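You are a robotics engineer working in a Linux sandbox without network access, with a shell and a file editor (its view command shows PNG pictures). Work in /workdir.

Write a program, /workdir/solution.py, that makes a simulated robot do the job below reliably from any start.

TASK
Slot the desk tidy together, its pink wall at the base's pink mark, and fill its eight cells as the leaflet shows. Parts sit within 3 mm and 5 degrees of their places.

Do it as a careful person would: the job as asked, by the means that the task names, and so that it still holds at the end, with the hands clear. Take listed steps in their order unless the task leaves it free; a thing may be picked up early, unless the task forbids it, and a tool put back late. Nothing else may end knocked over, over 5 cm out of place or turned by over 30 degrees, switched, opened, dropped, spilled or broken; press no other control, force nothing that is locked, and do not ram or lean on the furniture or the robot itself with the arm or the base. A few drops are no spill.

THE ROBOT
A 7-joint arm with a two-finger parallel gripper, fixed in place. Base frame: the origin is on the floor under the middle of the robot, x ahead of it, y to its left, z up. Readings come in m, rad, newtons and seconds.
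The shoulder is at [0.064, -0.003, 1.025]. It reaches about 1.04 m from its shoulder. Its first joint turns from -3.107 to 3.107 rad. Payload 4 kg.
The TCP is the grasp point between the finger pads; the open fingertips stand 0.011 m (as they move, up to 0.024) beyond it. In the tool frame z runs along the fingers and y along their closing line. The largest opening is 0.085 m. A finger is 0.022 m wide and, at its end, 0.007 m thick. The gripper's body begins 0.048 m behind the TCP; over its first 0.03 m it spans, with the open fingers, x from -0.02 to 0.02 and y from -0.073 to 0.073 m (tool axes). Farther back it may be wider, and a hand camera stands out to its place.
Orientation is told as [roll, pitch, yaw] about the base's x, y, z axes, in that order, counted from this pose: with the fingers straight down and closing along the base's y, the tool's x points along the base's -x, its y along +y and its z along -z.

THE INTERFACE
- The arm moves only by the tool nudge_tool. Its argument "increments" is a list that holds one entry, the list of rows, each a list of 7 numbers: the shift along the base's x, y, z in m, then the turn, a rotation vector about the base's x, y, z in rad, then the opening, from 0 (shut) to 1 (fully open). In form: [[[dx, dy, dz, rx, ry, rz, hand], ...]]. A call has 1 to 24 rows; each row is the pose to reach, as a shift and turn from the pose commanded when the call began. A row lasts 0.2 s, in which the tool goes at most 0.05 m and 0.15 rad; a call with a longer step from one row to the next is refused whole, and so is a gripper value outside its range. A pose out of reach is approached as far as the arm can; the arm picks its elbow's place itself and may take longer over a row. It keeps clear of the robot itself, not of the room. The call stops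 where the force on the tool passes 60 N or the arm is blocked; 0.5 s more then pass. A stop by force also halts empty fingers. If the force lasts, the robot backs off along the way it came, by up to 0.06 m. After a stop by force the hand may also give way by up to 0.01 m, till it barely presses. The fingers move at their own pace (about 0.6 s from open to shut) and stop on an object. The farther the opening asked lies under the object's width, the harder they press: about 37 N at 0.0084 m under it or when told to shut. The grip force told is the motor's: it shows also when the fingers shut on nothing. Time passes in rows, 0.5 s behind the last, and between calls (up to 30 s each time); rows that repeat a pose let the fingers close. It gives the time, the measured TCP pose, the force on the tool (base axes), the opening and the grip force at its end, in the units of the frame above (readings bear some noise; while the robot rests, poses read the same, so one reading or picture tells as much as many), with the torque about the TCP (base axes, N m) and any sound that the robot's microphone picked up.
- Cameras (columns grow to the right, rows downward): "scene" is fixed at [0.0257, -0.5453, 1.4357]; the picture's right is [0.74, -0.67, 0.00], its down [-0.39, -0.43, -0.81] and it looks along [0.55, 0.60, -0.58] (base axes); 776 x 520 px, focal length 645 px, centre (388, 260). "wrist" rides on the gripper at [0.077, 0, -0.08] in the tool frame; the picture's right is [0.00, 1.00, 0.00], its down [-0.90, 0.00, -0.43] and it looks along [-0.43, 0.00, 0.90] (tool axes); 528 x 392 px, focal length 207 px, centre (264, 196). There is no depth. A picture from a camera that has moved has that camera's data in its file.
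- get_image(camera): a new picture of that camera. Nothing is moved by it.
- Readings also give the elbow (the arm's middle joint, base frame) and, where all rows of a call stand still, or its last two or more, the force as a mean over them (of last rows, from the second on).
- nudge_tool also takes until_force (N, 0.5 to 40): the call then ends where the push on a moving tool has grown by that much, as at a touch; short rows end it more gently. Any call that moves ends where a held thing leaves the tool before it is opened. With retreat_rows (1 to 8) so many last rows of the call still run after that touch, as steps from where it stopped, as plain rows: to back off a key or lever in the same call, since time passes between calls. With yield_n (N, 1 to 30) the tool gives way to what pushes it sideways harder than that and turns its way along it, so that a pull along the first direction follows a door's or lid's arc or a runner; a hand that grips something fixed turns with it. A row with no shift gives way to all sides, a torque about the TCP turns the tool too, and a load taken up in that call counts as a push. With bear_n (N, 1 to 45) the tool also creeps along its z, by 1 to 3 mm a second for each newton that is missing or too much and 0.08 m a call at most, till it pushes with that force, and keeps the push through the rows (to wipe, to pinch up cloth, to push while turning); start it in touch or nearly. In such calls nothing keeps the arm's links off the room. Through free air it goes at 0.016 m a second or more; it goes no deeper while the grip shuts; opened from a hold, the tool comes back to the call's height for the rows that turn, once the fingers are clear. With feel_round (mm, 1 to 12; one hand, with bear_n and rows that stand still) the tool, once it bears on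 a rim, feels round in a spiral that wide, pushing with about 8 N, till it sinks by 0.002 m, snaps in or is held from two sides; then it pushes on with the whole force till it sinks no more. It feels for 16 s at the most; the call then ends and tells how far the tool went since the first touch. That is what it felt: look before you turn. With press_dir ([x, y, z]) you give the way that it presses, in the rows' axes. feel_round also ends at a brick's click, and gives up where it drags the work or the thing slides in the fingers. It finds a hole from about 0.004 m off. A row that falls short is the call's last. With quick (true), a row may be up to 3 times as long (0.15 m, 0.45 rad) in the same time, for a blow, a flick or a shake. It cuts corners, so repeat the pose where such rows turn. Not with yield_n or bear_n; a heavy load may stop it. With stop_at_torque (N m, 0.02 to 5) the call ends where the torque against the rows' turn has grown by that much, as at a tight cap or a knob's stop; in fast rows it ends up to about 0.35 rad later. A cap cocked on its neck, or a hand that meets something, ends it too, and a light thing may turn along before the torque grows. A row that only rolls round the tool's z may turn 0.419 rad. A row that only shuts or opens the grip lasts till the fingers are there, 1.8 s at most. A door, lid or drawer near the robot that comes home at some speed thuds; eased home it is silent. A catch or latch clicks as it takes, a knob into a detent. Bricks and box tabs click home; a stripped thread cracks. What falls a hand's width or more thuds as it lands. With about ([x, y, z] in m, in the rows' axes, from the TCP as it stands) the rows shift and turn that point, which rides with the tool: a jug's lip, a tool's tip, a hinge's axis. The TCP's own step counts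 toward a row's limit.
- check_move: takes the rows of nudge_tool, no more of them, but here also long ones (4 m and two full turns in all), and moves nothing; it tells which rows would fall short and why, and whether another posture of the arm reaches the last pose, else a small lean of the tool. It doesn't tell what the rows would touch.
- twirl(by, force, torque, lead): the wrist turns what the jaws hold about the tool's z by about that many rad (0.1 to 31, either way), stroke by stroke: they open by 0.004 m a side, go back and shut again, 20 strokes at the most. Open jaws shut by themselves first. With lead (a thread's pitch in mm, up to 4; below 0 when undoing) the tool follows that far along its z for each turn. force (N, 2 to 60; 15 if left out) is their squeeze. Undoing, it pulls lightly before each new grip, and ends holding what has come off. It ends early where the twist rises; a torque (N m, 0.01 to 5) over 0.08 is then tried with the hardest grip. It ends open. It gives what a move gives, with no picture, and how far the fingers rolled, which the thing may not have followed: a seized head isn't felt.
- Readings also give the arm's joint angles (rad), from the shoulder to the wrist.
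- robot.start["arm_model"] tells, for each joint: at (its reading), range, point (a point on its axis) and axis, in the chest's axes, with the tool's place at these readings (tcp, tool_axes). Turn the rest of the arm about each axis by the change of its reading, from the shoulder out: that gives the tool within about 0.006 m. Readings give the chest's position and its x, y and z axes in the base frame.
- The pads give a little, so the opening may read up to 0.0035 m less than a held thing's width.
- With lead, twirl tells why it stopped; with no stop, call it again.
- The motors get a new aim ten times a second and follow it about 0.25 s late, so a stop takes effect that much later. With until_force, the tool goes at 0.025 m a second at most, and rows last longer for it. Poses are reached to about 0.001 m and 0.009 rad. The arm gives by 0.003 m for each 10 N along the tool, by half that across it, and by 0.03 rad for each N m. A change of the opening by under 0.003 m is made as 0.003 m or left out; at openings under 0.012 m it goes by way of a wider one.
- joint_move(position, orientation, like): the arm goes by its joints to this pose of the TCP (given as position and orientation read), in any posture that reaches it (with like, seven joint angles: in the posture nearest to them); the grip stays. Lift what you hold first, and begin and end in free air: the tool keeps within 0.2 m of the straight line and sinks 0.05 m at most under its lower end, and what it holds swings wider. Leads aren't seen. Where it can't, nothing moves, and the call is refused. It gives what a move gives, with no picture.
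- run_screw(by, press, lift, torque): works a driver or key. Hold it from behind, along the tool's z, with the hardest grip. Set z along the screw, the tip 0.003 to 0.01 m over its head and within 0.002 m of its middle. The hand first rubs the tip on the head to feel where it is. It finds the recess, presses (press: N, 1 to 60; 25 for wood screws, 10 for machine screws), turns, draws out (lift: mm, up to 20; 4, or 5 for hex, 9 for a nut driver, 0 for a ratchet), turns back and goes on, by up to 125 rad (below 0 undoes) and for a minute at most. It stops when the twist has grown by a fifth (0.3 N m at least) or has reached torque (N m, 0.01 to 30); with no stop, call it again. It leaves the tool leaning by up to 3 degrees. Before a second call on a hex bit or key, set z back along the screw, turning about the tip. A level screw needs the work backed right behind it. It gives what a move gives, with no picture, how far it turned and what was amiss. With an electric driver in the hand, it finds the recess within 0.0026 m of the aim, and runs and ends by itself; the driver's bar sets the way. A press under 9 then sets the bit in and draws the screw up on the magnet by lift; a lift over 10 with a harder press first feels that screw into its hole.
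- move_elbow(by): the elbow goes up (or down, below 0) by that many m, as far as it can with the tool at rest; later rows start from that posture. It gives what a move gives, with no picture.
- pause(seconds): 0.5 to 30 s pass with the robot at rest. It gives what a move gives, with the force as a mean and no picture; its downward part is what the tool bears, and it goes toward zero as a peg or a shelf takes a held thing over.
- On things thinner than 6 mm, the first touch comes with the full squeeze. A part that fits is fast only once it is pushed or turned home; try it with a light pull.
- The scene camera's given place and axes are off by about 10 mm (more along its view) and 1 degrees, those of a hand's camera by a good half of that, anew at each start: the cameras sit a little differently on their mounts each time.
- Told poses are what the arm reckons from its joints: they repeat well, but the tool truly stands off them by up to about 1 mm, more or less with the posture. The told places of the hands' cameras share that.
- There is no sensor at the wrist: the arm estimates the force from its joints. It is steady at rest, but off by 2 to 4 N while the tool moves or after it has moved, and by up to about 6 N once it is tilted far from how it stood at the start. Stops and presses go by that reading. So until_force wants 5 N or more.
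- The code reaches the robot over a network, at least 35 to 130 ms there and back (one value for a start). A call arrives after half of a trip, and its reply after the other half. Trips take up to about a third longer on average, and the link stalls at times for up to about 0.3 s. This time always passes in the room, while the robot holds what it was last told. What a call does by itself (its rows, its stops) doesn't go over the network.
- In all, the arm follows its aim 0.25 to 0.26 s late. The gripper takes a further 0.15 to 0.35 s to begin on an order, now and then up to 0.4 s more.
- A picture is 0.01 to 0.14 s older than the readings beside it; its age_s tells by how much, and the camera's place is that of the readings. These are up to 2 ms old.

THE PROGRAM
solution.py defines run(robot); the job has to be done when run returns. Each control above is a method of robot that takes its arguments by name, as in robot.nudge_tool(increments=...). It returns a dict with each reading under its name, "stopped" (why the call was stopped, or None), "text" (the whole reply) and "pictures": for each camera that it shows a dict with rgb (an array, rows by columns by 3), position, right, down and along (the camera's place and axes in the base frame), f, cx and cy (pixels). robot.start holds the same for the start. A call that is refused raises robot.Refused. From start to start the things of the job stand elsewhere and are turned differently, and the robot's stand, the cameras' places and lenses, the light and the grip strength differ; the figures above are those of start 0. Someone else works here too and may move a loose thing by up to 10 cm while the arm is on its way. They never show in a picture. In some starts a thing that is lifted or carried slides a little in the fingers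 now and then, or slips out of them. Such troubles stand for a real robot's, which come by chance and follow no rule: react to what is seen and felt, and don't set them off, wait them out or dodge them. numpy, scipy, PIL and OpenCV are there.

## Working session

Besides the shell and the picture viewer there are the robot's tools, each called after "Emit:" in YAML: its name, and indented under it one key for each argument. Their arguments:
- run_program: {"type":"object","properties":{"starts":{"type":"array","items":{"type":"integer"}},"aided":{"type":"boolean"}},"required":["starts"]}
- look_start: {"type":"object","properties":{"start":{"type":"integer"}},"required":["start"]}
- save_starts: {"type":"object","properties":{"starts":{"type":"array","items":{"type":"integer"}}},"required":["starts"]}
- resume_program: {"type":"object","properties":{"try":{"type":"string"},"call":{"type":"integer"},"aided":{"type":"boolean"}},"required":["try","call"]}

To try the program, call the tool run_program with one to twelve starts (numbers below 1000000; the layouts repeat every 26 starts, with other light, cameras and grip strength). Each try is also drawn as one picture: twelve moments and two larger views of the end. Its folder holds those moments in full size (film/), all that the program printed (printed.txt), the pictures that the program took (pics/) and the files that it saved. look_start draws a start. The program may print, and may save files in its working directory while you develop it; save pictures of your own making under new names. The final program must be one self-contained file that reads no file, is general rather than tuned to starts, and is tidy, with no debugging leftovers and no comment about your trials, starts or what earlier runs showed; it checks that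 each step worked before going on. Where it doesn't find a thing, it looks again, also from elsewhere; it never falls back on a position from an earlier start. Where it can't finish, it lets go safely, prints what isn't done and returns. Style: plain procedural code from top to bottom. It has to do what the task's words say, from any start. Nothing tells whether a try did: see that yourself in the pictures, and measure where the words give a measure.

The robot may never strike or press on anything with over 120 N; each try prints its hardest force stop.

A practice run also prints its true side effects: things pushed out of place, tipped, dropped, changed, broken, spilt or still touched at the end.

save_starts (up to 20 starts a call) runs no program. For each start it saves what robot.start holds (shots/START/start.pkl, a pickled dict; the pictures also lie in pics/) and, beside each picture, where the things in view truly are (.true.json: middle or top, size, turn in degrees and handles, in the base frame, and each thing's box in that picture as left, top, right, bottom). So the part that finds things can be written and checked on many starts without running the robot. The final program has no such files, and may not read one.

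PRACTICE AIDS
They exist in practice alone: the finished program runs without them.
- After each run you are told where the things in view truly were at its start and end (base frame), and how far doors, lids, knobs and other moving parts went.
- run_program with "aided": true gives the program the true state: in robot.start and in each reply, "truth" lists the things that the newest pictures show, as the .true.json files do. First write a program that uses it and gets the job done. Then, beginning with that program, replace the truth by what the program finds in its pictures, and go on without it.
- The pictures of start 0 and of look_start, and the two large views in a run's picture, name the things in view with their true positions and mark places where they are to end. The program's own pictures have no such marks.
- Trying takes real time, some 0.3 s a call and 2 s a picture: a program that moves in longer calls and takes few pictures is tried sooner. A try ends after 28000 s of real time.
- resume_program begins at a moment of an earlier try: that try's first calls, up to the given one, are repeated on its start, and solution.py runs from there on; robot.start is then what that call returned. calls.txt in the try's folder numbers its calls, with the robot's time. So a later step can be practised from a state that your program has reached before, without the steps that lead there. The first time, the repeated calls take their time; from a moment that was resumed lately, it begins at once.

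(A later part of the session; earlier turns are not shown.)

```bash
cd /workdir; cat src/a_shapes.py src/b_vision.py
```

```text
"""Slots the desk tidy together and fills it as the leaflet shows, guided by the wrist camera.

Every thing is modelled as a few convex, coloured pieces. The same models serve to find the things in the
pictures and to keep the hand clear of them. Poses are 4 x 4 matrices in m, shapes are given in mm.
"""
import functools
import itertools
from types import SimpleNamespace

import cv2
import numpy as np
from scipy.ndimage import map_coordinates
from scipy.spatial import ConvexHull
from scipy.spatial.transform import Rotation

MM = 0.001
inverse = np.linalg.inv


# ---------------------------------------------------------------- poses

def pose(position=(0, 0, 0), rotation=np.eye(3)):
    matrix = np.eye(4)
    matrix[:3, :3], matrix[:3, 3] = rotation, position
    return matrix


def shift(x, y, z):
    return pose((x, y, z))


def turn(axis, degrees):
    c, s = np.cos(np.radians(degrees)), np.sin(np.radians(degrees))
    i, j = {'x': (1, 2), 'y': (2, 0), 'z': (0, 1)}[axis]
    matrix = np.eye(4)
    matrix[i, i], matrix[i, j], matrix[j, i], matrix[j, j] = c, -s, s, c
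    return matrix


def twist(six):
    """The pose for a shift and a rotation vector."""
    return pose(six[:3], Rotation.from_rotvec(six[3:]).as_matrix())


def untwist(matrix):
    return np.r_[matrix[:3, 3], Rotation.from_matrix(matrix[:3, :3]).as_rotvec()]


def about(point, motion):
    """The motion, made about the point instead of the origin."""
    return pose(point) @ motion @ pose(-point)


def is_near(first, second, distance, angle):
    miss = untwist(inverse(first) @ second)
    return np.linalg.norm(miss[:3]) < distance and np.linalg.norm(miss[3:]) < angle


def apply(matrix, points):
    return points @ matrix[:3, :3].T + matrix[:3, 3]


def unit(vectors):
    return vectors / (np.linalg.norm(vectors, axis=-1, keepdims=True) + 1e-12)


def heading(vector):
    return np.degrees(np.arctan2(vector[1], vector[0]))


def tilt(vector):
    """Degrees between a unit vector and straight up."""
    return np.degrees(np.arccos(np.clip(vector[2], -1, 1)))


def tool_pose(position, spin, lean=0, side=0):
    """Fingers down and the camera towards the heading spin; with lean the fingers point ahead of it."""
    return pose(position) @ turn('z', spin) @ turn('y', -lean) @ turn('x', 180 + side)


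# ---------------------------------------------------------------- shapes

def piece(colour, corners):
    corners = np.array(list(corners), float) * MM
    planes = np.unique(np.round(ConvexHull(corners).equations, 6), axis=0)
    return SimpleNamespace(colour=colour, corners=corners, planes=planes)


def block(colour, x, y, z):
    return piece(colour, itertools.product(x, y, z))


def drum(colour, *rings):
    """A round piece through rings of (radius, height)."""
    angles = np.linspace(0, 2 * np.pi, 24, endpoint=False)
    return piece(colour, [(r * np.cos(a), r * np.sin(a), z) for r, z in rings for a in angles])


def board(colour, outline):
    return piece(colour, [(x, y, z) for x, z in outline for y in (-3, 3)])


def thing(name, kind, colour, pieces, **more):
    corners = np.vstack([p.corners for p in pieces])
    middle = (corners.min(0) + corners.max(0)) / 2
    return SimpleNamespace(name=name, kind=kind, colour=colour, pieces=pieces, corners=corners, middle=middle,
                           radius=np.linalg.norm(corners - middle, axis=1).max(), top=corners[:, 2].max(),
                           planes=np.vstack([p.planes for p in pieces]),
                           firsts=np.cumsum([0] + [len(p.planes) for p in pieces[:-1]]),
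                           hull=piece(colour, corners / MM).planes, is_wall=kind in ('long', 'cross'),
                           pose=None, last_seen=None, seat=None, placed=False, moves=0, seatings=0, doubts=0, **more)


def make_base():
    """Origin in the middle of the top face, the pink mark towards -x."""
    slots = [block('hole', (x - 3.25, x + 3.25), (y - 12.4, y + 12.4), (0, 0.02))
             for x in (-48, 0, 48) for y in (-72, 72)]
    return thing('base', 'base', 'wood', [block('wood', (-68, 68), (-120, 120), (-15, 0)),
                                          block('pink', (-67.5, -60.5), (-30, 30), (0, 0.02))] + slots)


def make_wall(name, kind, colour, outlines, creases, top_edge):
    """The creases are the corners of its outline; the top edge's frame lies on the middle of that edge."""
    return thing(name, kind, colour, [board(colour, outline) for outline in outlines], width=6 * MM,
                 creases=np.array([(x, 0, z) for x, z in creases]) * MM, top_edge=top_edge)


def make_long_wall(colour, height):
    """Origin in the middle of the edge that rests on the base, x along the wall."""
    half = height / 2
    ends = [-108] + [x + side for x in (-96, -48, 0, 48, 96) for side in (-3.35, 3.35)] + [108]
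    strip = [(-108, 0), (108, 0), (108, half), (-108, half)]
    teeth = [[(a, half), (b, half), (b, height - 2.5), (b - 2.5, height), (a + 2.5, height), (a, height - 2.5)]
             for a, b in zip(ends[::2], ends[1::2])]
    tabs = [[(x - 12, 0), (x + 12, 0), (x + 12, -7.5), (x + 10.5, -9), (x - 10.5, -9), (x - 12, -7.5)]
            for x in (-72, 72)]
    creases = [corner for corner in sum(teeth, strip) if corner not in strip[2:]]
    return make_wall(colour + ' wall', 'long', colour, [strip] + teeth + tabs, creases, shift(0, 0, height * MM))


def make_cross_wall(number):
    """Origin in the middle of the lower edge, the tall end towards +x."""
    ends = [-60, -51.35, -44.65, -3.35, 3.35, 44.65, 51.35, 60]
    outlines = [[(a, foot), (b, foot), (b, 52 + b / 4), (a, 52 + a / 4)]
                for a, b, foot in zip(ends, ends[1:], (0, 20, 0, 26, 0, 32, 0))]
    return make_wall(f'cross wall {number}', 'cross', 'white', outlines, [(60, 0), (60, 67), (-60, 37), (-60, 0)],
                     shift(0, 0, 52 * MM) @ turn('y', -14))


def make_box(name, height):
    """Origin in the middle of the foot, as for all items."""
    colour = name.split()[0]
    ends = (0, 0.22 * height, 0.3 * height, height)
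    pieces = [block(c, (-18, 18), (-18, 18), z) for c, z in zip((colour, 'white', colour), zip(ends, ends[1:]))]
    return thing(name, 'box', colour, pieces, width=36 * MM, body=height * MM)


def make_tube(name, width, ends, spout=()):
    """A round item whose bands are by turns white and coloured; the last one is a little wider."""
    colour, r = name.split()[0], width / 2
    pieces = [drum('white', (r - 2, 0), (r - 0.5, 2), (r - 0.5, ends[0]))]
    for band, low, high in zip(itertools.cycle((colour, 'white')), ends, ends[1:]):
        radius = r if high == ends[-1] else r - 0.4
        pieces.append(drum(band, (radius, low), (radius, high)))
    pieces += [drum(colour, *rings) for rings in spout]
    return thing(name, 'tube', colour, pieces, width=width * MM, body=ends[-1] * MM)


def make_items():
    return [make_tube('green bottle', 36, (5.5, 15, 20, 80, 85), [((10.5, 85), (10.5, 102)), ((3.5, 102), (2, 115))]),
            make_box('orange box', 100),
            make_tube('purple tube', 36, (5.5, 15, 20, 75.5, 81, 100)),
            make_box('blue box', 94),
            make_tube('red pot', 36, (5.5, 10.5, 14.5, 49.3, 54.7, 72)),
            make_box('black box', 72),
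            make_tube('yellow pot', 36, (5.5, 10.5, 14.5, 49.3, 54.7, 72)),
            make_tube('teal stick', 33, (5.5, 10.5, 14.5, 45.5, 51, 82))]


def fingertip(opening):
    """How far the fingertips stand beyond the TCP."""
    return np.sqrt(0.0575 ** 2 - (opening / 2 - 0.0057) ** 2) - 0.033


def make_hand(opening):
    """The fingers and the hand in the tool frame, for an opening in m."""
    h, tip = opening / MM / 2, fingertip(opening) / MM
    knuckle = (55.5 + h * 0.153, -64 - h * 0.54)
    pieces = []
    for s in (-1, 1):
        pieces.append(block('hand', (-11, 11), (s * h, s * (h + 7)), (tip - 37.5, tip)))
        pieces.append(block('hand', (-7.5, 7.5), (s * h, s * (h + 13.5)), (tip - 40, tip - 6)))
        pieces.append(piece('hand', [(u, s * (h + y), tip - z) for x, y, z in (
            (7.5, 0, 37), (7.5, 13.5, 37), (13.5, 27, 45), (13.5, 32, 49), (13.5, 32, 58), (13.5, 0, 58))
            for u in (-x, x)]))
        for x, a, b in ((13.5, (h + 25, tip - 52), knuckle), (19.5, (h + 7.5, tip - 45), (13.2, -77.5))):
            pieces.append(piece('hand', [(u, s * (y + dy), z + dz) for u in (-x, x) for y, z in (a, b)
                                         for dy, dz in ((-7, 0), (7, 0), (0, -7), (0, 7))]))
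    pieces.append(block('hand', (-30, 30), (-43, 43), (-90, -60)))
    return thing('hand', 'hand', 'hand', pieces)


@functools.lru_cache
def hand_points(opening):
    """Points all over the fingers, and over the wrist and the camera with some room to spare."""
    bulk = [drum('hand', (48, -80), (55, -130), (55, -340)), block('hand', (-66, -35), (-28, 28), (-133, -67)),
            block('hand', (30, 111), (-30, 30), (-128, -67)), block('hand', (0, 93), (-53, 53), (-178, -122))]
    points = []
    for parts, spacing in ((make_hand(opening).pieces, 4 * MM), (bulk, 14 * MM)):
        lines = np.vstack([np.linspace(a, b, int(np.linalg.norm(b - a) / spacing) + 2)
                           for part in parts for a, b in itertools.combinations(part.corners, 2)])
        points += [np.vstack([part.corners for part in parts]),
                   lines[np.unique(np.round(lines / spacing / 1.5), axis=0, return_index=True)[1]]]
    return np.vstack(points)


def clearance(w, points, obstacles):
    """How far at least the points are from the obstacles, up to 3 cm. Room above table and mat counts more."""
    gap = min(0.03, 2.5 * (points[:, 2].min() - w.table))
    for one in obstacles:
        local = apply(inverse(one.pose), points)
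        near = local[((local > one.corners.min(0) - gap) & (local < one.corners.max(0) + gap)).all(1)]
        if len(near):
            outside = (near @ one.hull[:, :3].T + one.hull[:, 3]).max(1).min()
            gap = min(gap, 2.5 * outside if one.kind == 'mat' else outside)
        if gap < 0:
            break
    return gap


def cast(things, origin, rays):
    """For each unit ray: how far it goes, and the colour that it meets first."""
    depth, colours = np.full(len(rays), np.inf), np.full(len(rays), '', object)
    for one in things:
        centre = apply(one.pose, one.middle) - origin
        near = np.flatnonzero(centre @ centre - (rays @ centre) ** 2 < one.radius ** 2)
        if not len(near):
            continue
        height = one.planes[:, :3] @ apply(inverse(one.pose), origin) + one.planes[:, 3]
        rate = rays[near] @ (one.pose[:3, :3] @ one.planes[:, :3].T) + 1e-12
        crossing = -height / rate
        enter = np.maximum.reduceat(np.where(rate < 0, crossing, 0), one.firsts, axis=1)
        leave = np.minimum.reduceat(np.where(rate > 0, crossing, np.inf), one.firsts, axis=1)
        enter[enter >= leave] = np.inf
        first, hit = enter.argmin(1), enter.min(1)
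        nearer = hit < depth[near]
        depth[near[nearer]] = hit[nearer]
        colours[near[nearer]] = np.array([p.colour for p in one.pieces], object)[first[nearer]]
    return depth, colours


# ---------------------------------------------------------------- pictures

MOUNT = shift(0.077, 0, -0.08) @ turn('y', -25.5) @ turn('z', 90)
WOOD = np.array([150., 119., 80.])
# colour: (hue, its tolerance, least saturation)
HUES = {'red': (1, 9, 0.55), 'orange': (22, 6.5, 0.68), 'wood': (33, 6, 0.35), 'yellow': (48, 10, 0.62),
        'green': (118, 26, 0.35), 'teal': (175, 22, 0.35), 'blue': (224, 18, 0.4), 'purple': (278, 22, 0.35),
        'pink': (336, 15, 0.3)}


def ramp(values, low, high):
    return np.clip((values - low) / (high - low), 0, 1)


def make_view(picture, opening):
    """A wrist picture with the tool pose that it was taken from."""
    axes = Rotation.from_matrix(np.column_stack([picture[k] for k in ('right', 'down', 'along')])).as_matrix()
    return SimpleNamespace(rgb=picture['rgb'], f=picture['f'], centre=np.array([picture['cx'], picture['cy']]) - 0.5,
                           told=pose(picture['position'], axes) @ inverse(MOUNT), opening=opening, maps={})


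def tool_of(w, view):
    return pose(-w.offset) @ view.told


def camera_of(w, view):
    return tool_of(w, view) @ w.mount


def to_pixels(view, local):
    """Pixels for points in the camera's frame."""
    return local[..., :2] / np.maximum(local[..., 2:], 1e-3) * view.f + view.centre


def project(w, view, points):
    return to_pixels(view, apply(inverse(camera_of(w, view)), points))


def rays_of(view, camera, pixels):
    return unit(np.column_stack([(pixels - view.centre) / view.f, np.ones(len(pixels))])) @ camera[:3, :3].T


def sample(image, pixels):
    return map_coordinates(image, [pixels[..., 1], pixels[..., 0]], order=1, mode='constant')


def silhouette(w, view, things):
    """A mask, a little too large, of where the things show."""
    mask = np.zeros(view.rgb.shape[:2], np.float32)
    for one in things:
        to_camera = inverse(camera_of(w, view)) @ one.pose
        for part in one.pieces:
            local = apply(to_camera, part.corners)
            if local[:, 2].min() > 0.002:
                cv2.fillConvexPoly(mask, cv2.convexHull(np.round(to_pixels(view, local)).astype(np.int32)), 1)
    return cv2.dilate(mask, np.ones((7, 7), np.uint8))


def shade(w, view, colour):
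    """How much each pixel is of a colour, from 0 to 1; 'free' is what the hand doesn't hide."""
    if colour in view.maps:
        return view.maps[colour]
    if colour == 'free':
        hand = make_hand(view.opening)
        hand.pose = tool_of(w, view)
        result = 1 - silhouette(w, view, [hand])
        result[int(view.centre[1] + 0.78 * view.f):] = 0
    elif colour == 'rgb':
        result = view.rgb * w.balance
    elif colour == 'hsv':
        result = cv2.cvtColor(cv2.GaussianBlur(shade(w, view, 'rgb'), (0, 0), 0.6) / 255, cv2.COLOR_RGB2HSV)
    else:
        hue, saturation, value = np.moveaxis(shade(w, view, 'hsv'), 2, 0)
        if colour == 'hole':
            around = cv2.morphologyEx(value, cv2.MORPH_CLOSE, np.ones((27, 27), np.uint8))
            result = ramp(1 - value / (around + 0.01), 0.15, 0.55)
        elif colour == 'white':
            result = ramp(saturation, 0.38, 0.18) * ramp(value, 0.2, 0.35)
        elif colour == 'black':
            result = ramp(saturation, 0.65, 0.5) * ramp(value + 0.28 * saturation, 0.36, 0.28)
        else:
            middle, tolerance, least = HUES[colour]
            off = np.abs((hue - middle + 180) % 360 - 180)
            result = (ramp(off, 1.4 * tolerance, 0.8 * tolerance) * ramp(saturation, least - 0.1, least + 0.05)
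                      * ramp(value, 0.06, 0.12))
    view.maps[colour] = result.astype(np.float32)
    return view.maps[colour]


# ---------------------------------------------------------------- fitting models to pictures

def outline(w, view, group, others):
    """Points on the borders of the group's pieces that should show in the view.
< truncated lines 345-484 >
...turn found


def balance_colours(w, views, base):
    """Sets the colour gains so that the base's bare top looks as wood does under white light."""
    spots = apply(base.pose, np.array(list(itertools.product((-0.024, 0, 0.024), (-0.04, -0.02, 0, 0.02, 0.04), [0]))))
    seen = []
    for view in views:
        pixels = project(w, view, spots)
        pixels = pixels[sample(shade(w, view, 'free'), pixels) > 0.99]
        seen.append(np.column_stack([sample(view.rgb[..., k].astype(float), pixels) for k in range(3)]))
        view.maps.clear()
    w.balance = WOOD / np.median(np.vstack(seen), axis=0)


# ---------------------------------------------------------------- searching the table

CELL = 2 * MM
GRID = np.stack(np.meshgrid(np.arange(0.15, 0.95, CELL), np.arange(-0.65, 0.85, CELL), indexing='ij'), -1)


def cells_of(points):
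    """The column and row of the table's grid under each point."""
    return np.round((points[:, 1::-1] - GRID[0, 0, ::-1]) / CELL).astype(np.int32)


def layer(w, views, colours, height, known=()):
    """A map of the table at one height: how well the views agree on these colours. Steep views count most."""
    spots = np.dstack([GRID, np.full(GRID.shape[:2], height)]).astype(np.float32)
    total, count = np.zeros((2,) + GRID.shape[:2], np.float32)
    for view in views:
        camera = camera_of(w, view).astype(np.float32)
        rays = spots - camera[:3, 3]
        pixels = to_pixels(view, rays @ camera[:3, :3]).astype(np.float32)
        free = shade(w, view, 'free') * (1 - silhouette(w, view, known))
        weight = cv2.remap(free, pixels, None, cv2.INTER_LINEAR) * (rays[..., 2] ** 2 / (rays ** 2).sum(2)) ** 4
        total += weight * cv2.remap(sum(shade(w, view, c) for c in colours), pixels, None, cv2.INTER_LINEAR)
        count += weight
    return total / np.maximum(count, 0.003)


def stamp(corners_list, placing, size):
    """The top view of some pieces as a small picture in the table's grid."""
    picture = np.zeros((size * 4, size * 4), np.uint8)
    for corners in corners_list:
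        spots = apply(placing, corners)[:, 1::-1] / CELL * 4 + size * 2 - 0.5
        cv2.fillConvexPoly(picture, cv2.convexHull(np.round(spots).astype(np.int32)), 255)
    return cv2.resize(picture, (size, size), interpolation=cv2.INTER_AREA).astype(np.float32) / 255


def propose(evidence, corners_list, rest, yaws, count, gap):
    """The likeliest poses at which a footprint, resting so, fills the evidence and has none from a gap around it."""
    cells = int(gap / CELL)
    reach = max(np.linalg.norm(apply(rest, c)[:, :2], axis=1).max() for c in corners_list)
    size = 2 * (int(reach / CELL) + cells) + 11
    best, best_yaw = np.full(evidence.shape, -1.0, np.float32), np.zeros(evidence.shape)
    for yaw in yaws:
        inside = stamp(corners_list, turn('z', yaw) @ rest, size)
        grown = cv2.dilate(inside, cv2.getStructuringElement(cv2.MORPH_ELLIPSE, (2 * cells + 1,) * 2))
        around = cv2.dilate(grown, np.ones((7, 7))) - grown
        score = cv2.filter2D(evidence, -1, inside / inside.sum() - around / around.sum())
        best_yaw[score > best] = yaw
        best = np.maximum(best, score)
    found = []
    while len(found) < count and best.max() > 0.12:
        at = np.unravel_index(best.argmax(), best.shape)
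        found.append(shift(*GRID[at], 0) @ turn('z', best_yaw[at]) @ rest)
        cv2.fillConvexPoly(best, cv2.convexHull(cells_of(apply(found[-1], np.vstack(corners_list)))), -1)
        cv2.circle(best, (int(at[1]), int(at[0])), 12, -1, -1)
    return found


def find_base(w, views, base, height):
    """Finds the bare base by its six slots and its mark."""
    evidence = layer(w, views, ('hole', 'pink'), height)
    tried = []
    for guess in propose(evidence, [p.corners for p in base.pieces[1:]], shift(0, 0, height), range(0, 360, 3), 4, 0.002):
        base.pose = guess
        tried.append((fit(w, views, [base], [], slack_of(20, 20, 15, 1, 1, 10)), base.pose))
    found, base.pose = max(tried, key=lambda t: t[0], default=(0, None))
    return found


def beyond_mat(w, points):
    """How far the points are outside the mat's edges, seen from above."""
    mat = w.scenery[0]
    return (np.abs(points[..., :2] - mat.pose[:2, 3]) - mat.corners.max(0)[:2]).max(-1)


def guesses(w, views, one, others, count):
    """Poses in which the thing might stand or lie on the table."""
    corners, floor = [p.corners for p in one.pieces], w.table + 3 * MM
    known = [other for other in others if other.kind != 'base']
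    near_mat = (beyond_mat(w, GRID) < (0.01 if one.colour == 'white' else 0.25)).astype(np.float32)

    def evidence(height, widest):
        seen = layer(w, views, [one.colour], height, known)
        return near_mat * cv2.morphologyEx(seen, cv2.MORPH_TOPHAT, np.ones((int(widest / CELL) | 1,) * 2))

    if one.is_wall:
        foot = w.mat - one.corners[:, 2].min()
        seen = evidence(foot + (one.top - 4 * MM if one.kind == 'long' else 0.034), 0.04)
        found = propose(seen, corners, shift(0, 0, foot), range(0, 180, 3), count, 0.006)
        return found + [p @ turn('z', 180) for p in found if one.kind == 'cross']
    seen = np.minimum(evidence(floor + 0.012, 0.08), evidence(floor + one.body - 0.008, 0.08))
    standing = propose(seen, corners, shift(0, 0, floor), range(0, 90, 15) if one.kind == 'box' else [0], count, 0.01)
    lying = propose(evidence(floor + 0.7 * one.width, 0.08), corners,
                    shift(-one.top / 2, 0, floor + one.width / 2) @ turn('y', 90), range(0, 180, 10), count, 0.01)
    return standing + lying + [p @ shift(0, 0, one.top) @ turn('x', 180) for p in lying]


def coverage(w, views, one, others):
    """How much of the thing's visible surface has its colour, and how many pixels that is judged by.

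    The colour tells little where the same is behind the thing, as the table is for white. A long wall looks much
    the same all along, so its colour counts against it where it shows beyond its ends.
    """
    region = one
    if one.kind == 'long':
        region = thing('', '', one.colour, [block(one.colour, (-150, 150), (-3, 3), (0, one.top / MM))])
        region.pose = one.pose
    total = count = telling = 0.0
    for view in views:
        pixels, camera = project(w, view, apply(one.pose, region.corners)), camera_of(w, view)
        low, high = np.maximum(pixels.min(0), 0), np.minimum(pixels.max(0), view.rgb.shape[1::-1])
        if (high - low).min() < 1:
            continue
        step, eye = max(1.5, np.sqrt(np.prod(high - low) / 2500)), camera[:3, 3]
        pixels = np.stack(np.meshgrid(*(np.arange(a, b, step) for a, b in zip(low, high))), -1).reshape(-1, 2)
        pixels = pixels[sample(shade(w, view, 'free'), pixels) > 0.99]
        pixels = pixels[cast([region], eye, rays_of(view, camera, pixels))[1] == one.colour]
        rays, seen = rays_of(view, camera, pixels), sample(shade(w, view, one.colour), pixels)
        depth, backdrop = cast(others, eye, rays)
        backdrop[np.isinf(depth) & (beyond_mat(w, eye + rays * (w.mat - eye[2]) / rays[:, 2:]) > -0.004)] = 'white'
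        shows, vague = cast([one], eye, rays)[0] < depth, backdrop == one.colour
        total += step ** 2 * (seen * np.where(vague, 0.075, 1))[shows].sum()
        count += step ** 2 * (np.where(vague, 0.15, 1)[shows].sum() + (region is not one) * seen[~shows & ~vague].sum())
        telling += step ** 2 * (shows & ~vague).sum()
    return total / (count + 1), telling


def best_fit(w, views, one, others, starts, slack, spans, frame=None):
    """Fits the thing from each of some poses and leaves it at the best. Gives its rating."""
    tried = []
    for one.pose in starts:
        share = fit(w, views, [one], others, slack, spans, frame)
        tried.append((share * coverage(w, views, one, others)[0], one.pose))
    rating, one.pose = max(tried, key=lambda t: t[0])
    return rating


def squared(one):
    """The nearest pose in which the thing stands upright or lies level."""
    up = one.pose[2, :3]
    wanted = np.eye(3)[np.abs(up).argmax()] * np.sign(up[np.abs(up).argmax()])
    if one.kind == 'tube' and abs(up[2]) < 0.7:
        wanted = unit(up * (1, 1, 0))
    return one.pose @ about(one.middle, twist(np.r_[0, 0, 0, np.cross(wanted, up)]))


def settle(w, views, one, others, spans=(8, 5, 3, 2)):
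    """Fits a thing at rest and rates the result. It is taken to lean only if that fits better."""
    given, square = one.pose, squared(one)
    slack = slack_of(6, 6, 1, 0.5, 0.5, 5) if one.is_wall else slack_of(8, 8, 3, 0.2, 0.2, 12)
    rating = best_fit(w, views, one, others, [square], slack, spans)
    if one.is_wall and rating > 0.05:
        starts = [one.pose @ shift(x * MM, 0, 0) for x in (0, -12, 12, -24, 24, -44, 44)]
        rating = best_fit(w, views, one, others, starts, slack, spans[1:])
    elif 0.1 < rating < 0.45:
        starts = [shift(x * MM, y * MM, 0) @ one.pose for x, y in ((0, 0), (6, 0), (-6, 0), (0, 6), (0, -6))]
        rating = best_fit(w, views, one, others, starts + [square], slack, (4, 3, 2))
    level_pose = one.pose
    beyond = beyond_mat(w, apply(one.pose, np.vstack([one.middle, one.corners])))
    doubtful = rating < (0.55 if one.is_wall else 0.2) or (beyond[0] > -0.003 and beyond.min() < 0)
    if (doubtful and rating > 0.05) or tilt(square[:3, :3] @ given[2, :3]) > 2:
        pitched = [level_pose @ shift(0, 0, 0.006) @ turn('y', a) for a in (-5, 5) if one.is_wall and rating > 0.2]
        leaning = best_fit(w, views, one, others, [given, level_pose] + pitched, slack_of(5, 5, 3, 6, 6, 5), spans[1:])
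        rating, one.pose = (leaning, one.pose) if leaning > 1.2 * rating else (rating, level_pose)
    return rating


def nearest_views(w, views, one, count):
    """The views that show the thing from nearest by."""
    corners, middle = apply(one.pose, one.corners), apply(one.pose, one.middle)
    showing = [v for v in views if sample(shade(w, v, 'free'), project(w, v, corners)).mean() > 0.3]
    return sorted(showing, key=lambda v: np.linalg.norm(camera_of(w, v)[:3, 3] - middle))[:count]


def search(w, views, one, others, starts):
    """The poses in which the thing may rest near these, each with its rating."""
    results = []
    for one.pose in starts:
        near = nearest_views(w, views, one, 3)
        if near:
            results.append((settle(w, near, one, others), one.pose))
    one.pose = None
    return results


def colour_gauge(w, views, colour, others):
    """A function that tells for points in space how well the views agree that something of this colour is there."""
    solids, maps = others + [one for one in w.scenery if one.kind != 'slope'], []
    for view in views:
        camera, seen = camera_of(w, view), cv2.GaussianBlur(shade(w, view, colour), (0, 0), 1)[::2, ::2]
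        pixels = 2.0 * np.indices(seen.shape)[::-1].reshape(2, -1).T
        depth, colours = cast(solids, camera[:3, 3], rays_of(view, camera, pixels))
        colours[np.isinf(depth)] = 'white'
        useless = (colours == colour).reshape(seen.shape) | (shade(w, view, 'free')[::2, ::2] < 1)
        depth = np.where(cv2.dilate(useless.astype(np.uint8), np.ones((3, 3))), -1, depth.reshape(seen.shape))
        maps.append((view, inverse(camera).astype(np.float32), np.pad(seen, 1), np.pad(depth, 1, constant_values=-1)))

    def gauge(points):
        total, count, points = 0.2, 0.7, points.astype(np.float32)
        for view, to_camera, seen, depth in maps:
            local = apply(to_camera, points)
            column, row = np.clip(to_pixels(view, local) / 2 + 1.5, 0, np.array(seen.shape[::-1]) - 1).astype(int).T
            shows = np.linalg.norm(local, axis=1) < depth[row, column] + 0.002
            total, count = total + shows * seen[row, column], count + shows
        return total / count * (points[:, 2] > w.table)

    return gauge


def hunt(w, views, one, others):
    """Like search, but for any pose at all: many trial poses grope their way into the thing's colour."""
    gauge, random = colour_gauge(w, views, one.colour, others), np.random.default_rng(len(w.offsets))
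    points = np.vstack([0.85 * p.corners + 0.15 * p.corners.mean(0) for p in one.pieces if p.colour == one.colour])
    points = points[np.unique(np.round(points / 0.012), axis=0, return_index=True)[1]] - one.middle

    def rate(middles, turns):
        spots = middles[:, None] + points @ turns.as_matrix().transpose(0, 2, 1)
        return gauge(spots.reshape(-1, 3)).reshape(len(middles), -1).mean(1)

    spots = GRID[::3, ::3][(np.abs(GRID[::3, ::3] - w.base.pose[:2, 3]) < (0.28, 0.55)).all(2)]
    spots = np.vstack([np.column_stack([spots, np.full(len(spots), w.mat + z)]) for z in np.arange(0.004, 0.14, 0.01)])
    chances = gauge(spots).astype(float) ** 12
    middles = spots[random.choice(len(spots), 6000, p=chances / chances.sum())]
    turns = Rotation.from_quat(random.normal(size=(len(middles), 4)))
    rates = rate(middles, turns)
    for keep, stride in zip(np.geomspace(600, 60, 90).astype(int), np.geomspace(0.015, 0.0015, 90)):
        best = np.argsort(-rates)[:keep]
        middles, turns, rates = middles[best], turns[best], rates[best]
        steps = random.normal(size=(keep, 6)) * random.uniform(0, stride, (keep, 6))
        moved, turned = middles + steps[:, :3], turns * Rotation.from_rotvec(steps[:, 3:] / 0.03)
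        better = rate(moved, turned) > rates
        middles[better] = moved[better]
        turns = Rotation.from_quat(np.where(better[:, None], turned.as_quat(), turns.as_quat()))
        rates = rate(middles, turns)
    results, tried = [], []
    for k in np.argsort(-rates):
        one.pose = pose(middles[k], turns[k].as_matrix()) @ pose(-one.middle)
        extent = np.r_[middles[k], np.ptp(apply(one.pose, one.corners), axis=0)]
        near = nearest_views(w, views, one, 4)
        if near and len(tried) < 4 and all(np.abs(extent - other).max() > 0.008 for other in tried):
            tried.append(extent)
            flips = [one.pose @ about(one.middle, turn(axis, angle)) for axis, angle in
                     [('x', 0), ('x', 180), ('y', 180), ('z', 180)][:4 if one.kind == 'cross' else 2]]
            best_fit(w, near, one, others, flips, slack_of(6, 6, 6, 10, 10, 10), (10, 6, 4, 3, 2))
            results.append((settle(w, near, one, others), one.pose))
    one.pose = None
    return results


def find_mat(w, views):
    """The middle of the mat that the base lies on, and its depth and length in mm."""
    wood = layer(w, views, ['wood'], w.mat, [one for one in w.things if one.pose is not None and one.kind != 'base'])
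    labels = cv2.connectedComponents(cv2.morphologyEx((wood > 0.5).astype(np.uint8), cv2.MORPH_OPEN, np.ones((9, 9))))[1]
    under_base = tuple(np.round((w.base.pose[:2, 3] - GRID[0, 0]) / CELL).astype(int))
    spots = GRID[labels == labels[under_base]]
    low, high = spots.min(0), spots.max(0)
    return shift(*(low + high) / 2, w.mat), *(high - low) / MM
```

```bash
cd /workdir; sed -n 92,240p src/b_vision.py
```

```text
# ---------------------------------------------------------------- fitting models to pictures

def outline(w, view, group, others):
    """Points on the borders of the group's pieces that should show in the view.

    Gives the points, their pixels, the outward directions in the picture, and the colours inside and outside.
    """
    camera = camera_of(w, view)
    points, ahead, colours = [], [], []
    for one in group:
        to_camera = inverse(camera) @ one.pose
        for part in one.pieces:
            local = apply(to_camera, part.corners)
            if part.colour == 'wood' or local[:, 2].min() < 0.01:
                continue
            pixels = to_pixels(view, local)
            ring = cv2.convexHull(pixels.astype(np.float32), returnPoints=False).ravel()
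            lengths = np.linalg.norm(pixels[np.roll(ring, -1)] - pixels[ring], axis=1)
            marks = np.r_[0, np.cumsum(lengths)]
            along = np.linspace(0, marks[-1], int(np.clip(marks[-1] / 3, 8, 120)), endpoint=False) + 0.5
            edge = np.clip(np.searchsorted(marks, along) - 1, 0, len(ring) - 1)
            a, b = part.corners[ring[edge]], part.corners[np.roll(ring, -1)[edge]]
            spot = a + (b - a) * np.clip((along - marks[edge]) / (lengths[edge] + 1e-9), 0, 1)[:, None]
            points.append(apply(one.pose, spot))
            ahead.append(apply(one.pose, spot + unit(b - a) * 1e-4))
            colours += [part.colour] * len(spot)
    if not points:
        return np.zeros((0, 3)), np.zeros((0, 2)), np.zeros((0, 2)), np.zeros((0, 2), object)
    points, colours = np.vstack(points), np.array(colours, object)
    pixels = project(w, view, points)
    normals = unit(project(w, view, np.vstack(ahead)) - pixels) @ np.array([[0, -1], [1, 0]])
    free = shade(w, view, 'free')
    keep = np.flatnonzero(np.minimum(sample(free, pixels + 3 * normals), sample(free, pixels - 3 * normals)) > 0.99)
    points, pixels, normals, colours = points[keep], pixels[keep], normals[keep], colours[keep]
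    scene, origin = group + others, camera[:3, 3]
    depth, inside = cast(scene, origin, rays_of(view, camera, pixels - 0.3 * normals))
    beyond, outside = cast(scene, origin, rays_of(view, camera, pixels + 2 * normals))
    reach = np.linalg.norm(points - origin, axis=1)
    keep = (inside == colours) & (outside != colours) & (depth > reach - 0.006) & (beyond > reach - 0.012)
    return points[keep], pixels[keep], normals[keep], np.column_stack([inside, outside])[keep]


def find_edges(w, view, pixels, normals, colours, span):
    """Looks across each border for the step from its colour to another. Gives the offsets and the steps' sizes."""
    steps = np.arange(-span - 3, span + 3.01, 0.5)
    track = pixels[:, None] + steps[None, :, None] * normals[:, None]
    rgb = shade(w, view, 'rgb')
    profile = np.stack([sample(rgb[..., k], track) for k in range(3)], -1)
    slope = np.linalg.norm(profile[:, 5:-3] - profile[:, 3:-5], axis=2)
    match, white = np.zeros(track.shape[:2]), colours[:, 0] == 'white'
    for colour in set(colours[:, 0]):
        match[colours[:, 0] == colour] = sample(shade(w, view, colour), track[colours[:, 0] == colour])
    drop = match[:, :-8] - match[:, 8:]
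    drop[white] = np.maximum(drop, 0.5 * ramp(slope, 10, 20) * np.minimum(match[:, :-8], match[:, 8:]))[white]
    for colour in set(colours[white, 1]) - {'', 'wood'}:
        banded = white & (colours[:, 1] == colour)
        beyond = sample(shade(w, view, colour), track[banded])
        drop[banded] = beyond[:, 8:] - beyond[:, :-8]
    free = sample(shade(w, view, 'free'), track) > 0.99
    drop, steps = np.clip(drop, 0, 1) * free[:, :-8] * free[:, 8:], steps[4:-4]
    merit = np.minimum(slope, 25 + 0.1 * slope) * drop * np.exp(-0.5 * (steps / (span + 1)) ** 2)
    rows, best = np.arange(len(pixels)), merit.argmax(1)
    close = np.abs(steps[None] - steps[best][:, None]) <= 1.0
    best = (slope * close).argmax(1)
    close = np.abs(steps[None] - steps[best][:, None]) <= 1.5
    weight = np.clip(slope - 0.6 * slope[rows, best][:, None], 0, None) * close + 1e-9
    return (weight * steps).sum(1) / weight.sum(1), drop[rows, best] * ramp(slope[rows, best], 4, 10)


def edge_equations(w, view, group, others, span):
    """Per border point: the point, how its pixel moves outwards as it moves, the offset found and its weight."""
    points, pixels, normals, colours = outline(w, view, group, others)
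    if not len(points):
        return points, points, np.zeros(0), np.zeros(0)
    offsets, sizes = find_edges(w, view, pixels, normals, colours, span)
    camera = camera_of(w, view)
    local = apply(inverse(camera), points)
    inwards = -(normals * local[:, :2]).sum(1) / local[:, 2]
    gradient = np.column_stack([normals, inwards]) * (view.f / local[:, 2:]) @ camera[:3, :3].T
    return points, gradient, offsets, ramp(sizes, 0.2, 0.5)


def motion_rows(frame, points, gradient):
    """How the pixels move with a twist of the points in this frame."""
    local, along = apply(inverse(frame), points), gradient @ frame[:3, :3]
    return np.hstack([along, np.cross(local, along)])


def solve(rows, offsets, weights, drift, slack, scale):
    """Robust least squares step. The unknowns have drifted from where they are expected within their slack."""
    step = np.zeros(len(slack))
    for width in (4 * scale, 2 * scale, scale, scale, scale):
        robust = weights / (1 + ((rows @ step - offsets) / width) ** 2)
        scaled = rows * slack
        step = slack * np.linalg.solve(scaled.T @ (scaled * robust[:, None]) + np.eye(len(slack)),
                                       scaled.T @ (robust * offsets) - drift / slack)
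    return step


def slack_of(x=0.0, y=0.0, z=0.0, roll=0.0, pitch=0.0, yaw=0.0):
    """How far a fit may expect to move, in mm and degrees."""
    return np.r_[np.array([x, y, z]) * MM, np.radians([roll, pitch, yaw])] + 1e-7


def fit(w, views, group, others, slack, spans=(6, 4, 3, 2), frame=None):
    """Moves the group as one body onto the edges in the views. Gives the share of its borders that is found.

    In that share the few borders that alone tell of some way of moving count for more.
    """
    frame = pose(apply(group[0].pose, group[0].middle)) if frame is None else frame
    starts, total = [one.pose for one in group], np.eye(4)
    for span in spans:
        parts = [edge_equations(w, view, group, others, span) for view in views]
        points, gradient, offsets, weights = (np.concatenate(p) for p in zip(*parts))
        if weights.sum() < 8:
            return 0.0
        rows = motion_rows(frame @ total, points, gradient)
        step = solve(rows, offsets, 0.2 * weights, untwist(total), slack, 0.25 * span)
        total = total @ twist(step)
        for one, start in zip(group, starts):
            one.pose = frame @ total @ inverse(frame) @ start
    leverage = (rows @ inverse(rows.T @ rows + np.diag(slack_of(1, 1, 1, 1, 1, 1) ** -2)) * rows).sum(1)
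    found = weights * (np.abs(rows @ step - offsets) < 1.0)
    return np.average(found, weights=leverage) * len(found) / (len(found) + 15)


def calibrate(w, views, base, spans):
    """Fits the camera's place on the hand together with the base's pose. Gives the share of borders found."""
    frame, first, total, found = base.pose, w.mount, np.zeros(12), 0.0
    slack = np.r_[slack_of(30, 30, 10, yaw=10), slack_of(10, 10, 10, 1.5, 1.5, 1.5)]
    for span in spans:
        parts = []
        for view in views:
            points, gradient, offsets, weights = edge_equations(w, view, [base], [], span)
            parts.append((np.hstack([motion_rows(base.pose, points, gradient),
                                     -motion_rows(camera_of(w, view), points, gradient)]), offsets, weights))
        rows, offsets, weights = (np.concatenate(p) for p in zip(*parts))
        step = solve(rows, offsets, weights, total, slack, 0.25 * span)
        total += step
        base.pose, w.mount = frame @ twist(total[:6]), first @ twist(total[6:])
        found = (weights * (np.abs(rows @ step - offsets) < 1.0)).sum() / (len(weights) + 15)
    for view in views:
        view.maps.pop('free', None)
    return found


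def balance_colours(w, views, base):
    """Sets the colour gains so that the base's bare top looks as wood does under white light."""
    spots = apply(base.pose, np.array(list(itertools.product((-0.024, 0, 0.024), (-0.04, -0.02, 0, 0.02, 0.04), [0]))))
```

```bash
cd /workdir; cat src/c_plan.py src/d_motion.py
```

```text
# ---------------------------------------------------------------- planning grips

SHOULDER, UPPER_ARM, FOREARM, WRIST = np.array([0.06, 0, 1.025]), 0.4208, 0.3143, 0.31
LONGEST_SPAN = 0.728
FULL_OPENING = 0.085
TALLEST = 0.115


def wrist_of(tool):
    return tool[:3, 3] - WRIST * tool[:3, 2] - SHOULDER


def to_numbers(tool):
    """Position, swing from upright, and the spin counted so that it never passes the last joint's stop."""
    swing = unit(np.cross((0, 0, -1), tool[:3, 2])) * np.radians(tilt(-tool[:3, 2]))
    spin, bearing = heading(Rotation.from_rotvec(-swing).apply(tool[:3, 0])), heading(wrist_of(tool))
    return np.r_[tool[:3, 3], swing[:2], np.radians(bearing + (spin - bearing + 180) % 360 - 180)]


def from_numbers(numbers):
    return twist(np.r_[numbers[:5], 0]) @ tool_pose((0, 0, 0), np.degrees(numbers[5]))


def strain(tool):
    """How awkward the pose is for the arm with its elbow up; infinite if out of reach."""
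    wrist = wrist_of(tool)
    span = np.linalg.norm(wrist)
    if not 0.275 < span <= LONGEST_SPAN or wrist[0] < 0.1:
        return np.inf
    across = unit(np.cross((0, 0, 1), wrist))
    dip = np.arccos((FOREARM ** 2 + span ** 2 - UPPER_ARM ** 2) / (2 * FOREARM * span))
    forearm = unit(wrist) * np.cos(dip) + np.cross(across, unit(wrist)) * np.sin(dip)
    bend = np.degrees(np.arccos(forearm @ tool[:3, 2]))
    hinge = unit(np.cross(forearm, tool[:3, 2]))
    roll = abs(np.degrees(np.arctan2(hinge @ tool[:3, 0], -hinge @ tool[:3, 1])))
    spin = abs(np.degrees(to_numbers(tool)[5]) - heading(wrist))
    if not 18 < bend < 110 or max(roll, spin) > 150 or hinge @ across < -0.55:
        return np.inf
    return (roll / 150) ** 2 + ramp(span, 0.7, LONGEST_SPAN) + ramp(span, 0.32, 0.275) + ramp(bend, 30, 18)


def drawn_in(tool):
    """The pose, shifted towards the robot if the arm is too short for it."""
    wrist = wrist_of(tool)
    excess = np.linalg.norm(wrist[:2]) - np.sqrt(LONGEST_SPAN ** 2 - wrist[2] ** 2) + 1e-6
    return shift(*(-max(excess, 0) * unit(wrist[:2])), 0) @ tool


def known(w, *without):
    return [one for one in w.things if one.pose is not None and not any(one is o for o in without)]


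def next_part(w):
    return next((one for one in w.things if not one.placed), None)


def ceiling(w):
    """The height above which the hand and its load pass over everything, even if a wall swings down in the grip."""
    tops = [apply(one.pose, one.corners)[:, 2].max() for one in known(w, w.held)]
    may_swing = w.held and w.held.is_wall and abs(w.grip[0, 3]) > 0.01
    return max([w.mat + TALLEST] + tops) + (0.074 if may_swing else 0.014)


def lowest(tool, load):
    """The lowest point of the hand and of the load, which is given in the tool's frame."""
    return apply(tool, np.vstack([hand_points(0.02), load]))[:, 2].min()


def raised(w, tool, load=np.zeros((0, 3))):
    return drawn_in(shift(0, 0, max(0, ceiling(w) - lowest(tool, load))) @ tool)


def standing(one):
    return tilt(one.pose[:3, 2]) < 30


def turns_of(one):
    """The turns about its upright that leave the thing looking the same."""
    return [turn('z', a) for a in range(0, 360, {'tube': 5, 'box': 90, 'long': 180, 'cross': 360}[one.kind])]


def level(one):
    """Rolls the model of a lying tube about its axis so that its y is level."""
    if one.kind == 'tube' and not standing(one):
        one.pose = one.pose @ turn('z', heading(one.pose[2, :2]))


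def make_grip(cost, tool, width, room=0.02, tipped=np.eye(4)):
    """A way to hold a thing. The tool's pose is in the thing's frame; the closing fingers may tip the thing first."""
    return SimpleNamespace(cost=cost, tool=tool, reach=tipped @ tool, width=width,
                           opening=min(round(width + room, 3), FULL_OPENING))


def upright_grips(one):
    """Grips from above, with which the thing can be put in its place."""
    if one.kind == 'long':
        return [make_grip((x / 24) ** 2 + lean / 40 + (27 - depth) / 12,
                          tool_pose((x * MM, 0, one.top + (24.5 - depth - lean / 20) * MM), 0, lean), one.width)
                for x in (0, -24, 24, -48) for lean in (0, 15, 30, 40, 50) for depth in (27, 19)]
    if one.kind == 'cross':
        return [make_grip(cost + lean / 20, tool_pose((x * MM, 0, z * MM), spin, lean), one.width)
                for x, z, cost in ((5.5, 60, 0), (21, 56, 4), (24, 57, 4), (27, 58, 4), (-24, 45, 5))
                for spin in (0, 180) for lean in (0, 10, 17, 24, 30)]
    back = shift(0, 0, 8 * MM - fingertip(one.width))
    return [make_grip((32 - depth) / 12 + abs(lean) / 12 + cost,
                      tool_pose((0, 0, one.body - (depth - 8) * MM), 0, lean) @ back, one.width, room)
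            for depth in (32, 27, 22, 18, 15) for lean in (0, 12, -12, 24, -24)
            for room, cost in ((0.02, 0), (0.008, 3), (0.005, 8))]


def side_grips(one, leans):
    """Grips on an item that lies."""
    return [make_grip(k / 4 + (14 - depth) / 6 + abs(share - 0.6) * 3,
                      tool_pose((0, 0, share * one.body), 0, lean) @ shift(0, 0, depth * MM - fingertip(one.width)),
                      one.width)
            for k, lean in enumerate(leans) for depth in (13, 9, 6) for share in (0.65, 0.5, 0.8)]


def edge_grips(one, places=(0, 24, -24, 44, -44), leans=(0, 30), angles=(0, 20, -20, 45, -45)):
    """Grips on the top edge of a wall that leans, or lies with room for a finger under that edge."""
    grips = []
    for x, spin, lean, angle in itertools.product(places, (0, 180), leans, angles):
        hinge = one.top_edge @ shift(x * MM, 0, -7 * MM)
        tool = hinge @ tool_pose((0, 0, -7 * MM), spin, lean) @ shift(0, 0, -fingertip(one.width))
        grips.append(make_grip(abs(x) / 50 + lean / 30 + abs(angle) / 30, tool, one.width, 0.02 + abs(angle) / 7500,
                               hinge @ turn('x', angle) @ inverse(hinge)))
    return grips


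def span_grips(one):
    """Grips across a wall that lies flat, with one fingertip at its top edge and one at its lower edge."""
    grips, slope = [], np.degrees(np.arcsin(one.top_edge[2, 0]))
    places = (0, 24, -24, 44, -44) + (72, -72, 97, -97) * (one.kind == 'long')
    for x, face, spin, room in itertools.product(places, (90, -90), (0, 180), (0.02, 0.01, 0.006)):
        tab = 9 * MM * (abs(x) == 72)
        top, width = (apply(one.top_edge, np.array([(x + side) * MM, 0, 0]))[2] + tab for side in (0, 11))
        middle = shift(x * MM, 0, top / 2 - tab) @ turn('y', -slope / 2) @ turn('x', face)
        tool = middle @ tool_pose((0, 0, -2.5 * MM), spin) @ shift(0, 0, -fingertip(width))
        grips.append(make_grip(abs(x) / 30 + (0.02 / room - 1) * 2, tool, width, room))
    return grips


def short_of_seat(one, tool):
    """How far above its seat a cross wall has to be let go if the fingers would meet the middle long wall."""
    fingers = apply(tool, hand_points(0.006))
    return max(0, 0.0535 - fingers[np.abs(fingers[:, 0]) < 0.004, 2].min(initial=1)) if one.kind == 'cross' else 0


def slight_opening(one):
    return round(one.width + (0.01 if one.is_wall else 0.005), 3)


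def best_station(w, one, poses, tool, opening, obstacles, wanted):
    """Of some poses of the thing, each with a cost, the one that suits this pose of the tool best: (cost, pose)."""
    best, load = (np.inf, None), apply(inverse(tool), one.corners)
    usable = [(cost + 3 * abs((p @ tool)[2, 1]) + strain(p @ tool), p) for cost, p in poses
              if abs((p @ tool)[2, 1]) < 0.8 and (p @ tool)[2, 2] < -0.45]
    for cost, p in sorted(usable, key=lambda u: u[0]):
        if cost >= best[0]:
            break
        gap = clearance(w, apply(p @ tool, hand_points(opening)), obstacles)
        if gap > 0.3 * wanted:
            cost += 4 * ramp(gap, wanted, 0.3 * wanted) ** 2 + strain(shift(0, 0, 0.04) @ p @ tool) / 2
            cost += strain(raised(w, p @ tool, load)) / 2
            best = min(best, (cost, p), key=lambda b: b[0])
    return best


def plan(w, one, grips, goals, without=(), seating=False):
    """The best way to take the thing to one of the goals, or None."""
    level(one)
    obstacles, least, way = known(w, one, *without) + w.scenery, np.inf, None
    starts = [(0, one.pose @ t) for t in turns_of(one)]
    for grip in sorted(grips, key=lambda g: g.cost):
        if grip.cost >= least or not goals:
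            break
        wanted = 0.009 if grip.opening > slight_opening(one) else 0.004
        effort, start = best_station(w, one, starts, grip.reach, grip.opening, obstacles, wanted)
        if grip.cost + effort < least:
            if seating:
                short = short_of_seat(one, grip.tool)
                tool = shift(0, 0, short + 0.004 * bool(short)) @ grip.tool
                more, goal = best_station(w, one, goals, tool, slight_opening(one), obstacles, 0.005)
            else:
                more, goal = best_station(w, one, goals, grip.tool, grip.opening, obstacles, 0.012)
            if grip.cost + effort + more < least:
                least = grip.cost + effort + more
                way = SimpleNamespace(start=start, grip=grip, goal=goal, seating=seating)
    return way


def seats_of(w, one):
    return [(0, w.base.pose @ one.seat @ t) for t in turns_of(one)]


def footprints(things):
    """A map of the table that is 0 under the things and 1 elsewhere."""
    bare = np.ones(GRID.shape[:2], np.uint8)
    for one in things:
        cv2.fillConvexPoly(bare, cv2.convexHull(cells_of(apply(one.pose, one.corners))), 0)
    return bare


def mat_places(w, one, rest):
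    """Poses, each with a cost, in which the thing has room on the mat when it rests so."""
    others = known(w, one) + w.scenery[2:]
    waiting = [o for o in known(w, one) if o is next_part(w) or (o.is_wall and not o.placed)]
    room, spare = (cv2.distanceTransform(footprints(group), cv2.DIST_L2, 5) * CELL for group in (others, waiting))
    room = np.minimum(room, spare - 0.02) * cv2.erode(1 - footprints(w.scenery[:1]), np.ones((9, 9)))
    rest = rest @ pose(-one.middle)
    rest, places = shift(0, 0, w.mat - apply(rest, one.corners)[:, 2].min()) @ rest, []
    for yaw in range(0, 360, 30):
        shape = stamp([one.corners], turn('z', yaw) @ rest, 2 * int(one.radius / CELL) + 3) > 0
        gaps = cv2.erode(room, shape.astype(np.uint8))[::14, ::14]
        for spot, gap in zip(GRID[::14, ::14][gaps > 0.015], gaps[gaps > 0.015]):
            cost = 3 * ramp(gap, 0.07, 0.015) + 2 * np.linalg.norm(spot - one.pose[:2, 3])
            places.append((cost, shift(*spot, 0) @ turn('z', yaw) @ rest))
    return places


def rack_places(w, one):
    """Poses, each with a cost, in which a wall lies flat on top of a rack."""
    balance, places = np.array([0.004 if one.kind == 'cross' else 0, 0, 0.46 * one.top_edge[2, 3] - 0.003]), []
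    for rack, yaw, face in itertools.product(w.scenery[2:], range(0, 360, 30), (90, -90)):
        place = rack.pose @ shift(0, 0, rack.top + one.width / 2) @ turn('z', yaw) @ turn('x', face) @ pose(-balance)
        if clearance(w, apply(place, one.corners), known(w, one)) > 0.008:
            places.append((np.linalg.norm(place[:3, 3] - one.pose[:3, 3]) + yaw % 180 / 180, place))
    return places


def plan_stand(w, one, without=()):
    """A plan to set the thing upright on the bare mat."""
    if one.is_wall:
        grips = edge_grips(one)
    else:
        grips = upright_grips(one) if standing(one) else side_grips(one, (-45, -55, -37))
    return plan(w, one, grips, mat_places(w, one, np.eye(4)), without)


def plan_lay(w, one, without=()):
    """A plan to lay the thing where it can be taken to be set upright: an item on the mat, a wall on a rack."""
    if one.is_wall:
        grips, places, next_grips = span_grips(one), rack_places(w, one), edge_grips(one, [0], [0], (45, -45))
    else:
        grips = side_grips(one, (90, -90, 105, -105, 75, -75, 120, -120))
        places = [(cost, p @ turn('z', a)) for cost, p in mat_places(w, one, turn('y', 90)) for a in (0, 180)]
        next_grips = [SimpleNamespace(reach=turn('z', a) @ g.reach, opening=g.opening)
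                      for g in side_grips(one, [-45])[3:4] for a in (0, 180)]
    obstacles = known(w, one, *without) + w.scenery[1:]
    goals = [(min(best_station(w, one, [place], g.reach, g.opening, obstacles, 0.012)[0] for g in next_grips), place[1])
             for place in places]
    return plan(w, one, grips, [goal for goal in goals if goal[0] < np.inf], without)


def plan_step(w, one, without=()):
    """The next move that brings the thing nearer to its seat, or None."""
    if not standing(one):
        return plan_aside(w, one, without)
    way = plan(w, one, upright_grips(one), seats_of(w, one), without, seating=True)
    return way or (None if one.is_wall else plan_stand(w, one, without))


def plan_aside(w, one, without=()):
    return plan_stand(w, one, without) or plan_lay(w, one, without)


def in_the_way(w, one, planner):
    """The fewest loose items without which the planner finds a way, the nearest first."""
    loose = [o for o in known(w, one) if not o.is_wall and not o.placed]
    loose = sorted(loose, key=lambda o: clearance(w, apply(o.pose, o.middle)[None], [one])
                   + 0.1 * np.linalg.norm(o.pose[:3, 3] - one.pose[:3, 3]))[:5]
    single = [other for other in loose[:4] if planner(w, one, [other])]
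    if single or not planner(w, one, loose):
        return single
    for other in loose[::-1]:
        rest = [o for o in loose if o is not other]
        loose = rest if planner(w, one, rest) else loose
    return loose


def plan_clearing(w, one, planner, depth=2):
    """A plan for the thing, or else one to clear an item out of the hand's way: (thing, plan or None)."""
    way = planner(w, one)
    for other in in_the_way(w, one, planner) if depth and not way else []:
        cleared = plan_clearing(w, other, plan_aside, depth - 1)
        if cleared[1]:
            return cleared
    return one, way


# ---------------------------------------------------------------- moving

HOME = tool_pose((0.52, 0.1, 1.08), 0)
ELBOW_UP = [0.2, 0.5, 0, 1.3, 0, 1.3, 0]
FINGERS_DOWN = np.diag([-1, 1, -1])


class Setback(Exception):
    """A step didn't work; the message says how."""


def measured(w):
    return pose(w.reply['position'], Rotation.from_euler('xyz', w.reply['orientation']).as_matrix() @ FINGERS_DOWN)


def between(start, end, step):
    """The poses from one to the other, at most a row apart."""
    a, b = to_numbers(start), to_numbers(end)
    count = int(max(np.linalg.norm(b[:3] - a[:3]) / step, np.linalg.norm(b[3:] - a[3:]) / 0.12)) + 1
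    return [from_numbers(a + (b - a) * k / count) for k in range(1, count + 1)]


def rows_for(w, poses):
    return [[[*map(float, p[:3, 3] - w.aim[:3, 3]), *map(float, untwist(p @ inverse(w.aim))[3:]),
              float(w.opening / FULL_OPENING)] for p in poses]]


def forget(one):
    one.last_seen, one.pose, one.placed = one.pose, None, False


def check_grip(w):
    if w.held and w.reply['grip_width'] < w.way.grip.width - 0.004:
        lost, w.held = w.held, None
        lost.pose = measured(w) @ inverse(w.grip)
        forget(lost)
        raise Setback(f'the {lost.name} slipped out of the fingers')


def drive(w, waypoints, touch=None, step=0.035):
    """Goes through the poses in straight lines, until a touch of so many N. Tells whether it got there."""
    poses = [p for a, b in zip([w.aim] + waypoints, waypoints) for p in between(a, b, step)]
    guard = {'until_force': touch} if touch else {}
    for k in range(0, len(poses), 22):
        batch = poses[k:k + 22]
        w.reply = w.robot.nudge_tool(increments=rows_for(w, batch + batch[-1:]), **guard)
        arrived = not w.reply['stopped'] and is_near(batch[-1], measured(w), 0.02, 0.08)
        w.aim = batch[-1] if arrived else measured(w)
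        check_grip(w)
        if not arrived:
            return False
    return True


def move(w, waypoints, touch=None):
    """A move through free air. What it misses of the last pose is made up for."""
    arrived = drive(w, waypoints, touch)
    if arrived and not is_near(waypoints[-1], measured(w), 0.0015, 0.015):
        w.aim = measured(w)
        arrived = drive(w, waypoints[-1:], touch)
    if not arrived:
        raise Setback('the arm stopped short')
    w.aim = w.aim @ twist(0.3 * untwist(inverse(w.aim) @ measured(w)))


def set_opening(w, opening, expected=None):
    """Moves the fingers and waits for them. Tells whether they came to the expected width."""
    w.opening = opening
    for _ in range(3):
        w.reply = w.robot.nudge_tool(increments=rows_for(w, [w.aim] * 2))
        if abs(w.reply['grip_width'] - (expected or opening)) < 0.003:
            return True
    return False


def swing_home(w):
    """Goes by the joints, high above the table, into the posture with the elbow up."""
    w.reply = w.robot.joint_move(position=HOME[:3, 3].tolist(), like=ELBOW_UP,
                                 orientation=Rotation.from_matrix(HOME[:3, :3] @ FINGERS_DOWN).as_euler('xyz').tolist())
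    w.aim = measured(w)


def load_of(w):
    """The held thing's corners in the tool's frame."""
    return apply(inverse(w.grip), w.held.corners) if w.held else np.zeros((0, 3))


def upright_path(w, tool, more=0.0):
    """From the pose straight up until the hand and its load are above everything."""
    rise = raised(w, tool, load_of(w))[2, 3] - tool[2, 3] + more
    return [drawn_in(shift(0, 0, z) @ tool) for z in np.linspace(0, rise, int(rise / 0.03) + 2)]


def travel(w, goal):
    """Goes up, across above everything, and down to the pose."""
    up, down = upright_path(w, w.aim), upright_path(w, goal)[::-1]
    across = [raised(w, p, load_of(w)) for p in between(up[-1], down[0], 0.034)]
    move(w, up[1:] + across + down[1:])


def hover(w, tool):
    """Goes to where the hand and its load are above everything, straight over the pose."""
    travel(w, raised(w, tool, load_of(w)))


def look(w):
    view = make_view(w.robot.get_image(camera='wrist')['pictures']['wrist'], w.reply['grip_width'])
    w.offsets.append(view.told[:3, 3] - w.reply['position'])
    if w.held:
        w.held.pose = tool_of(w, view) @ inverse(w.grip)
    return view
```

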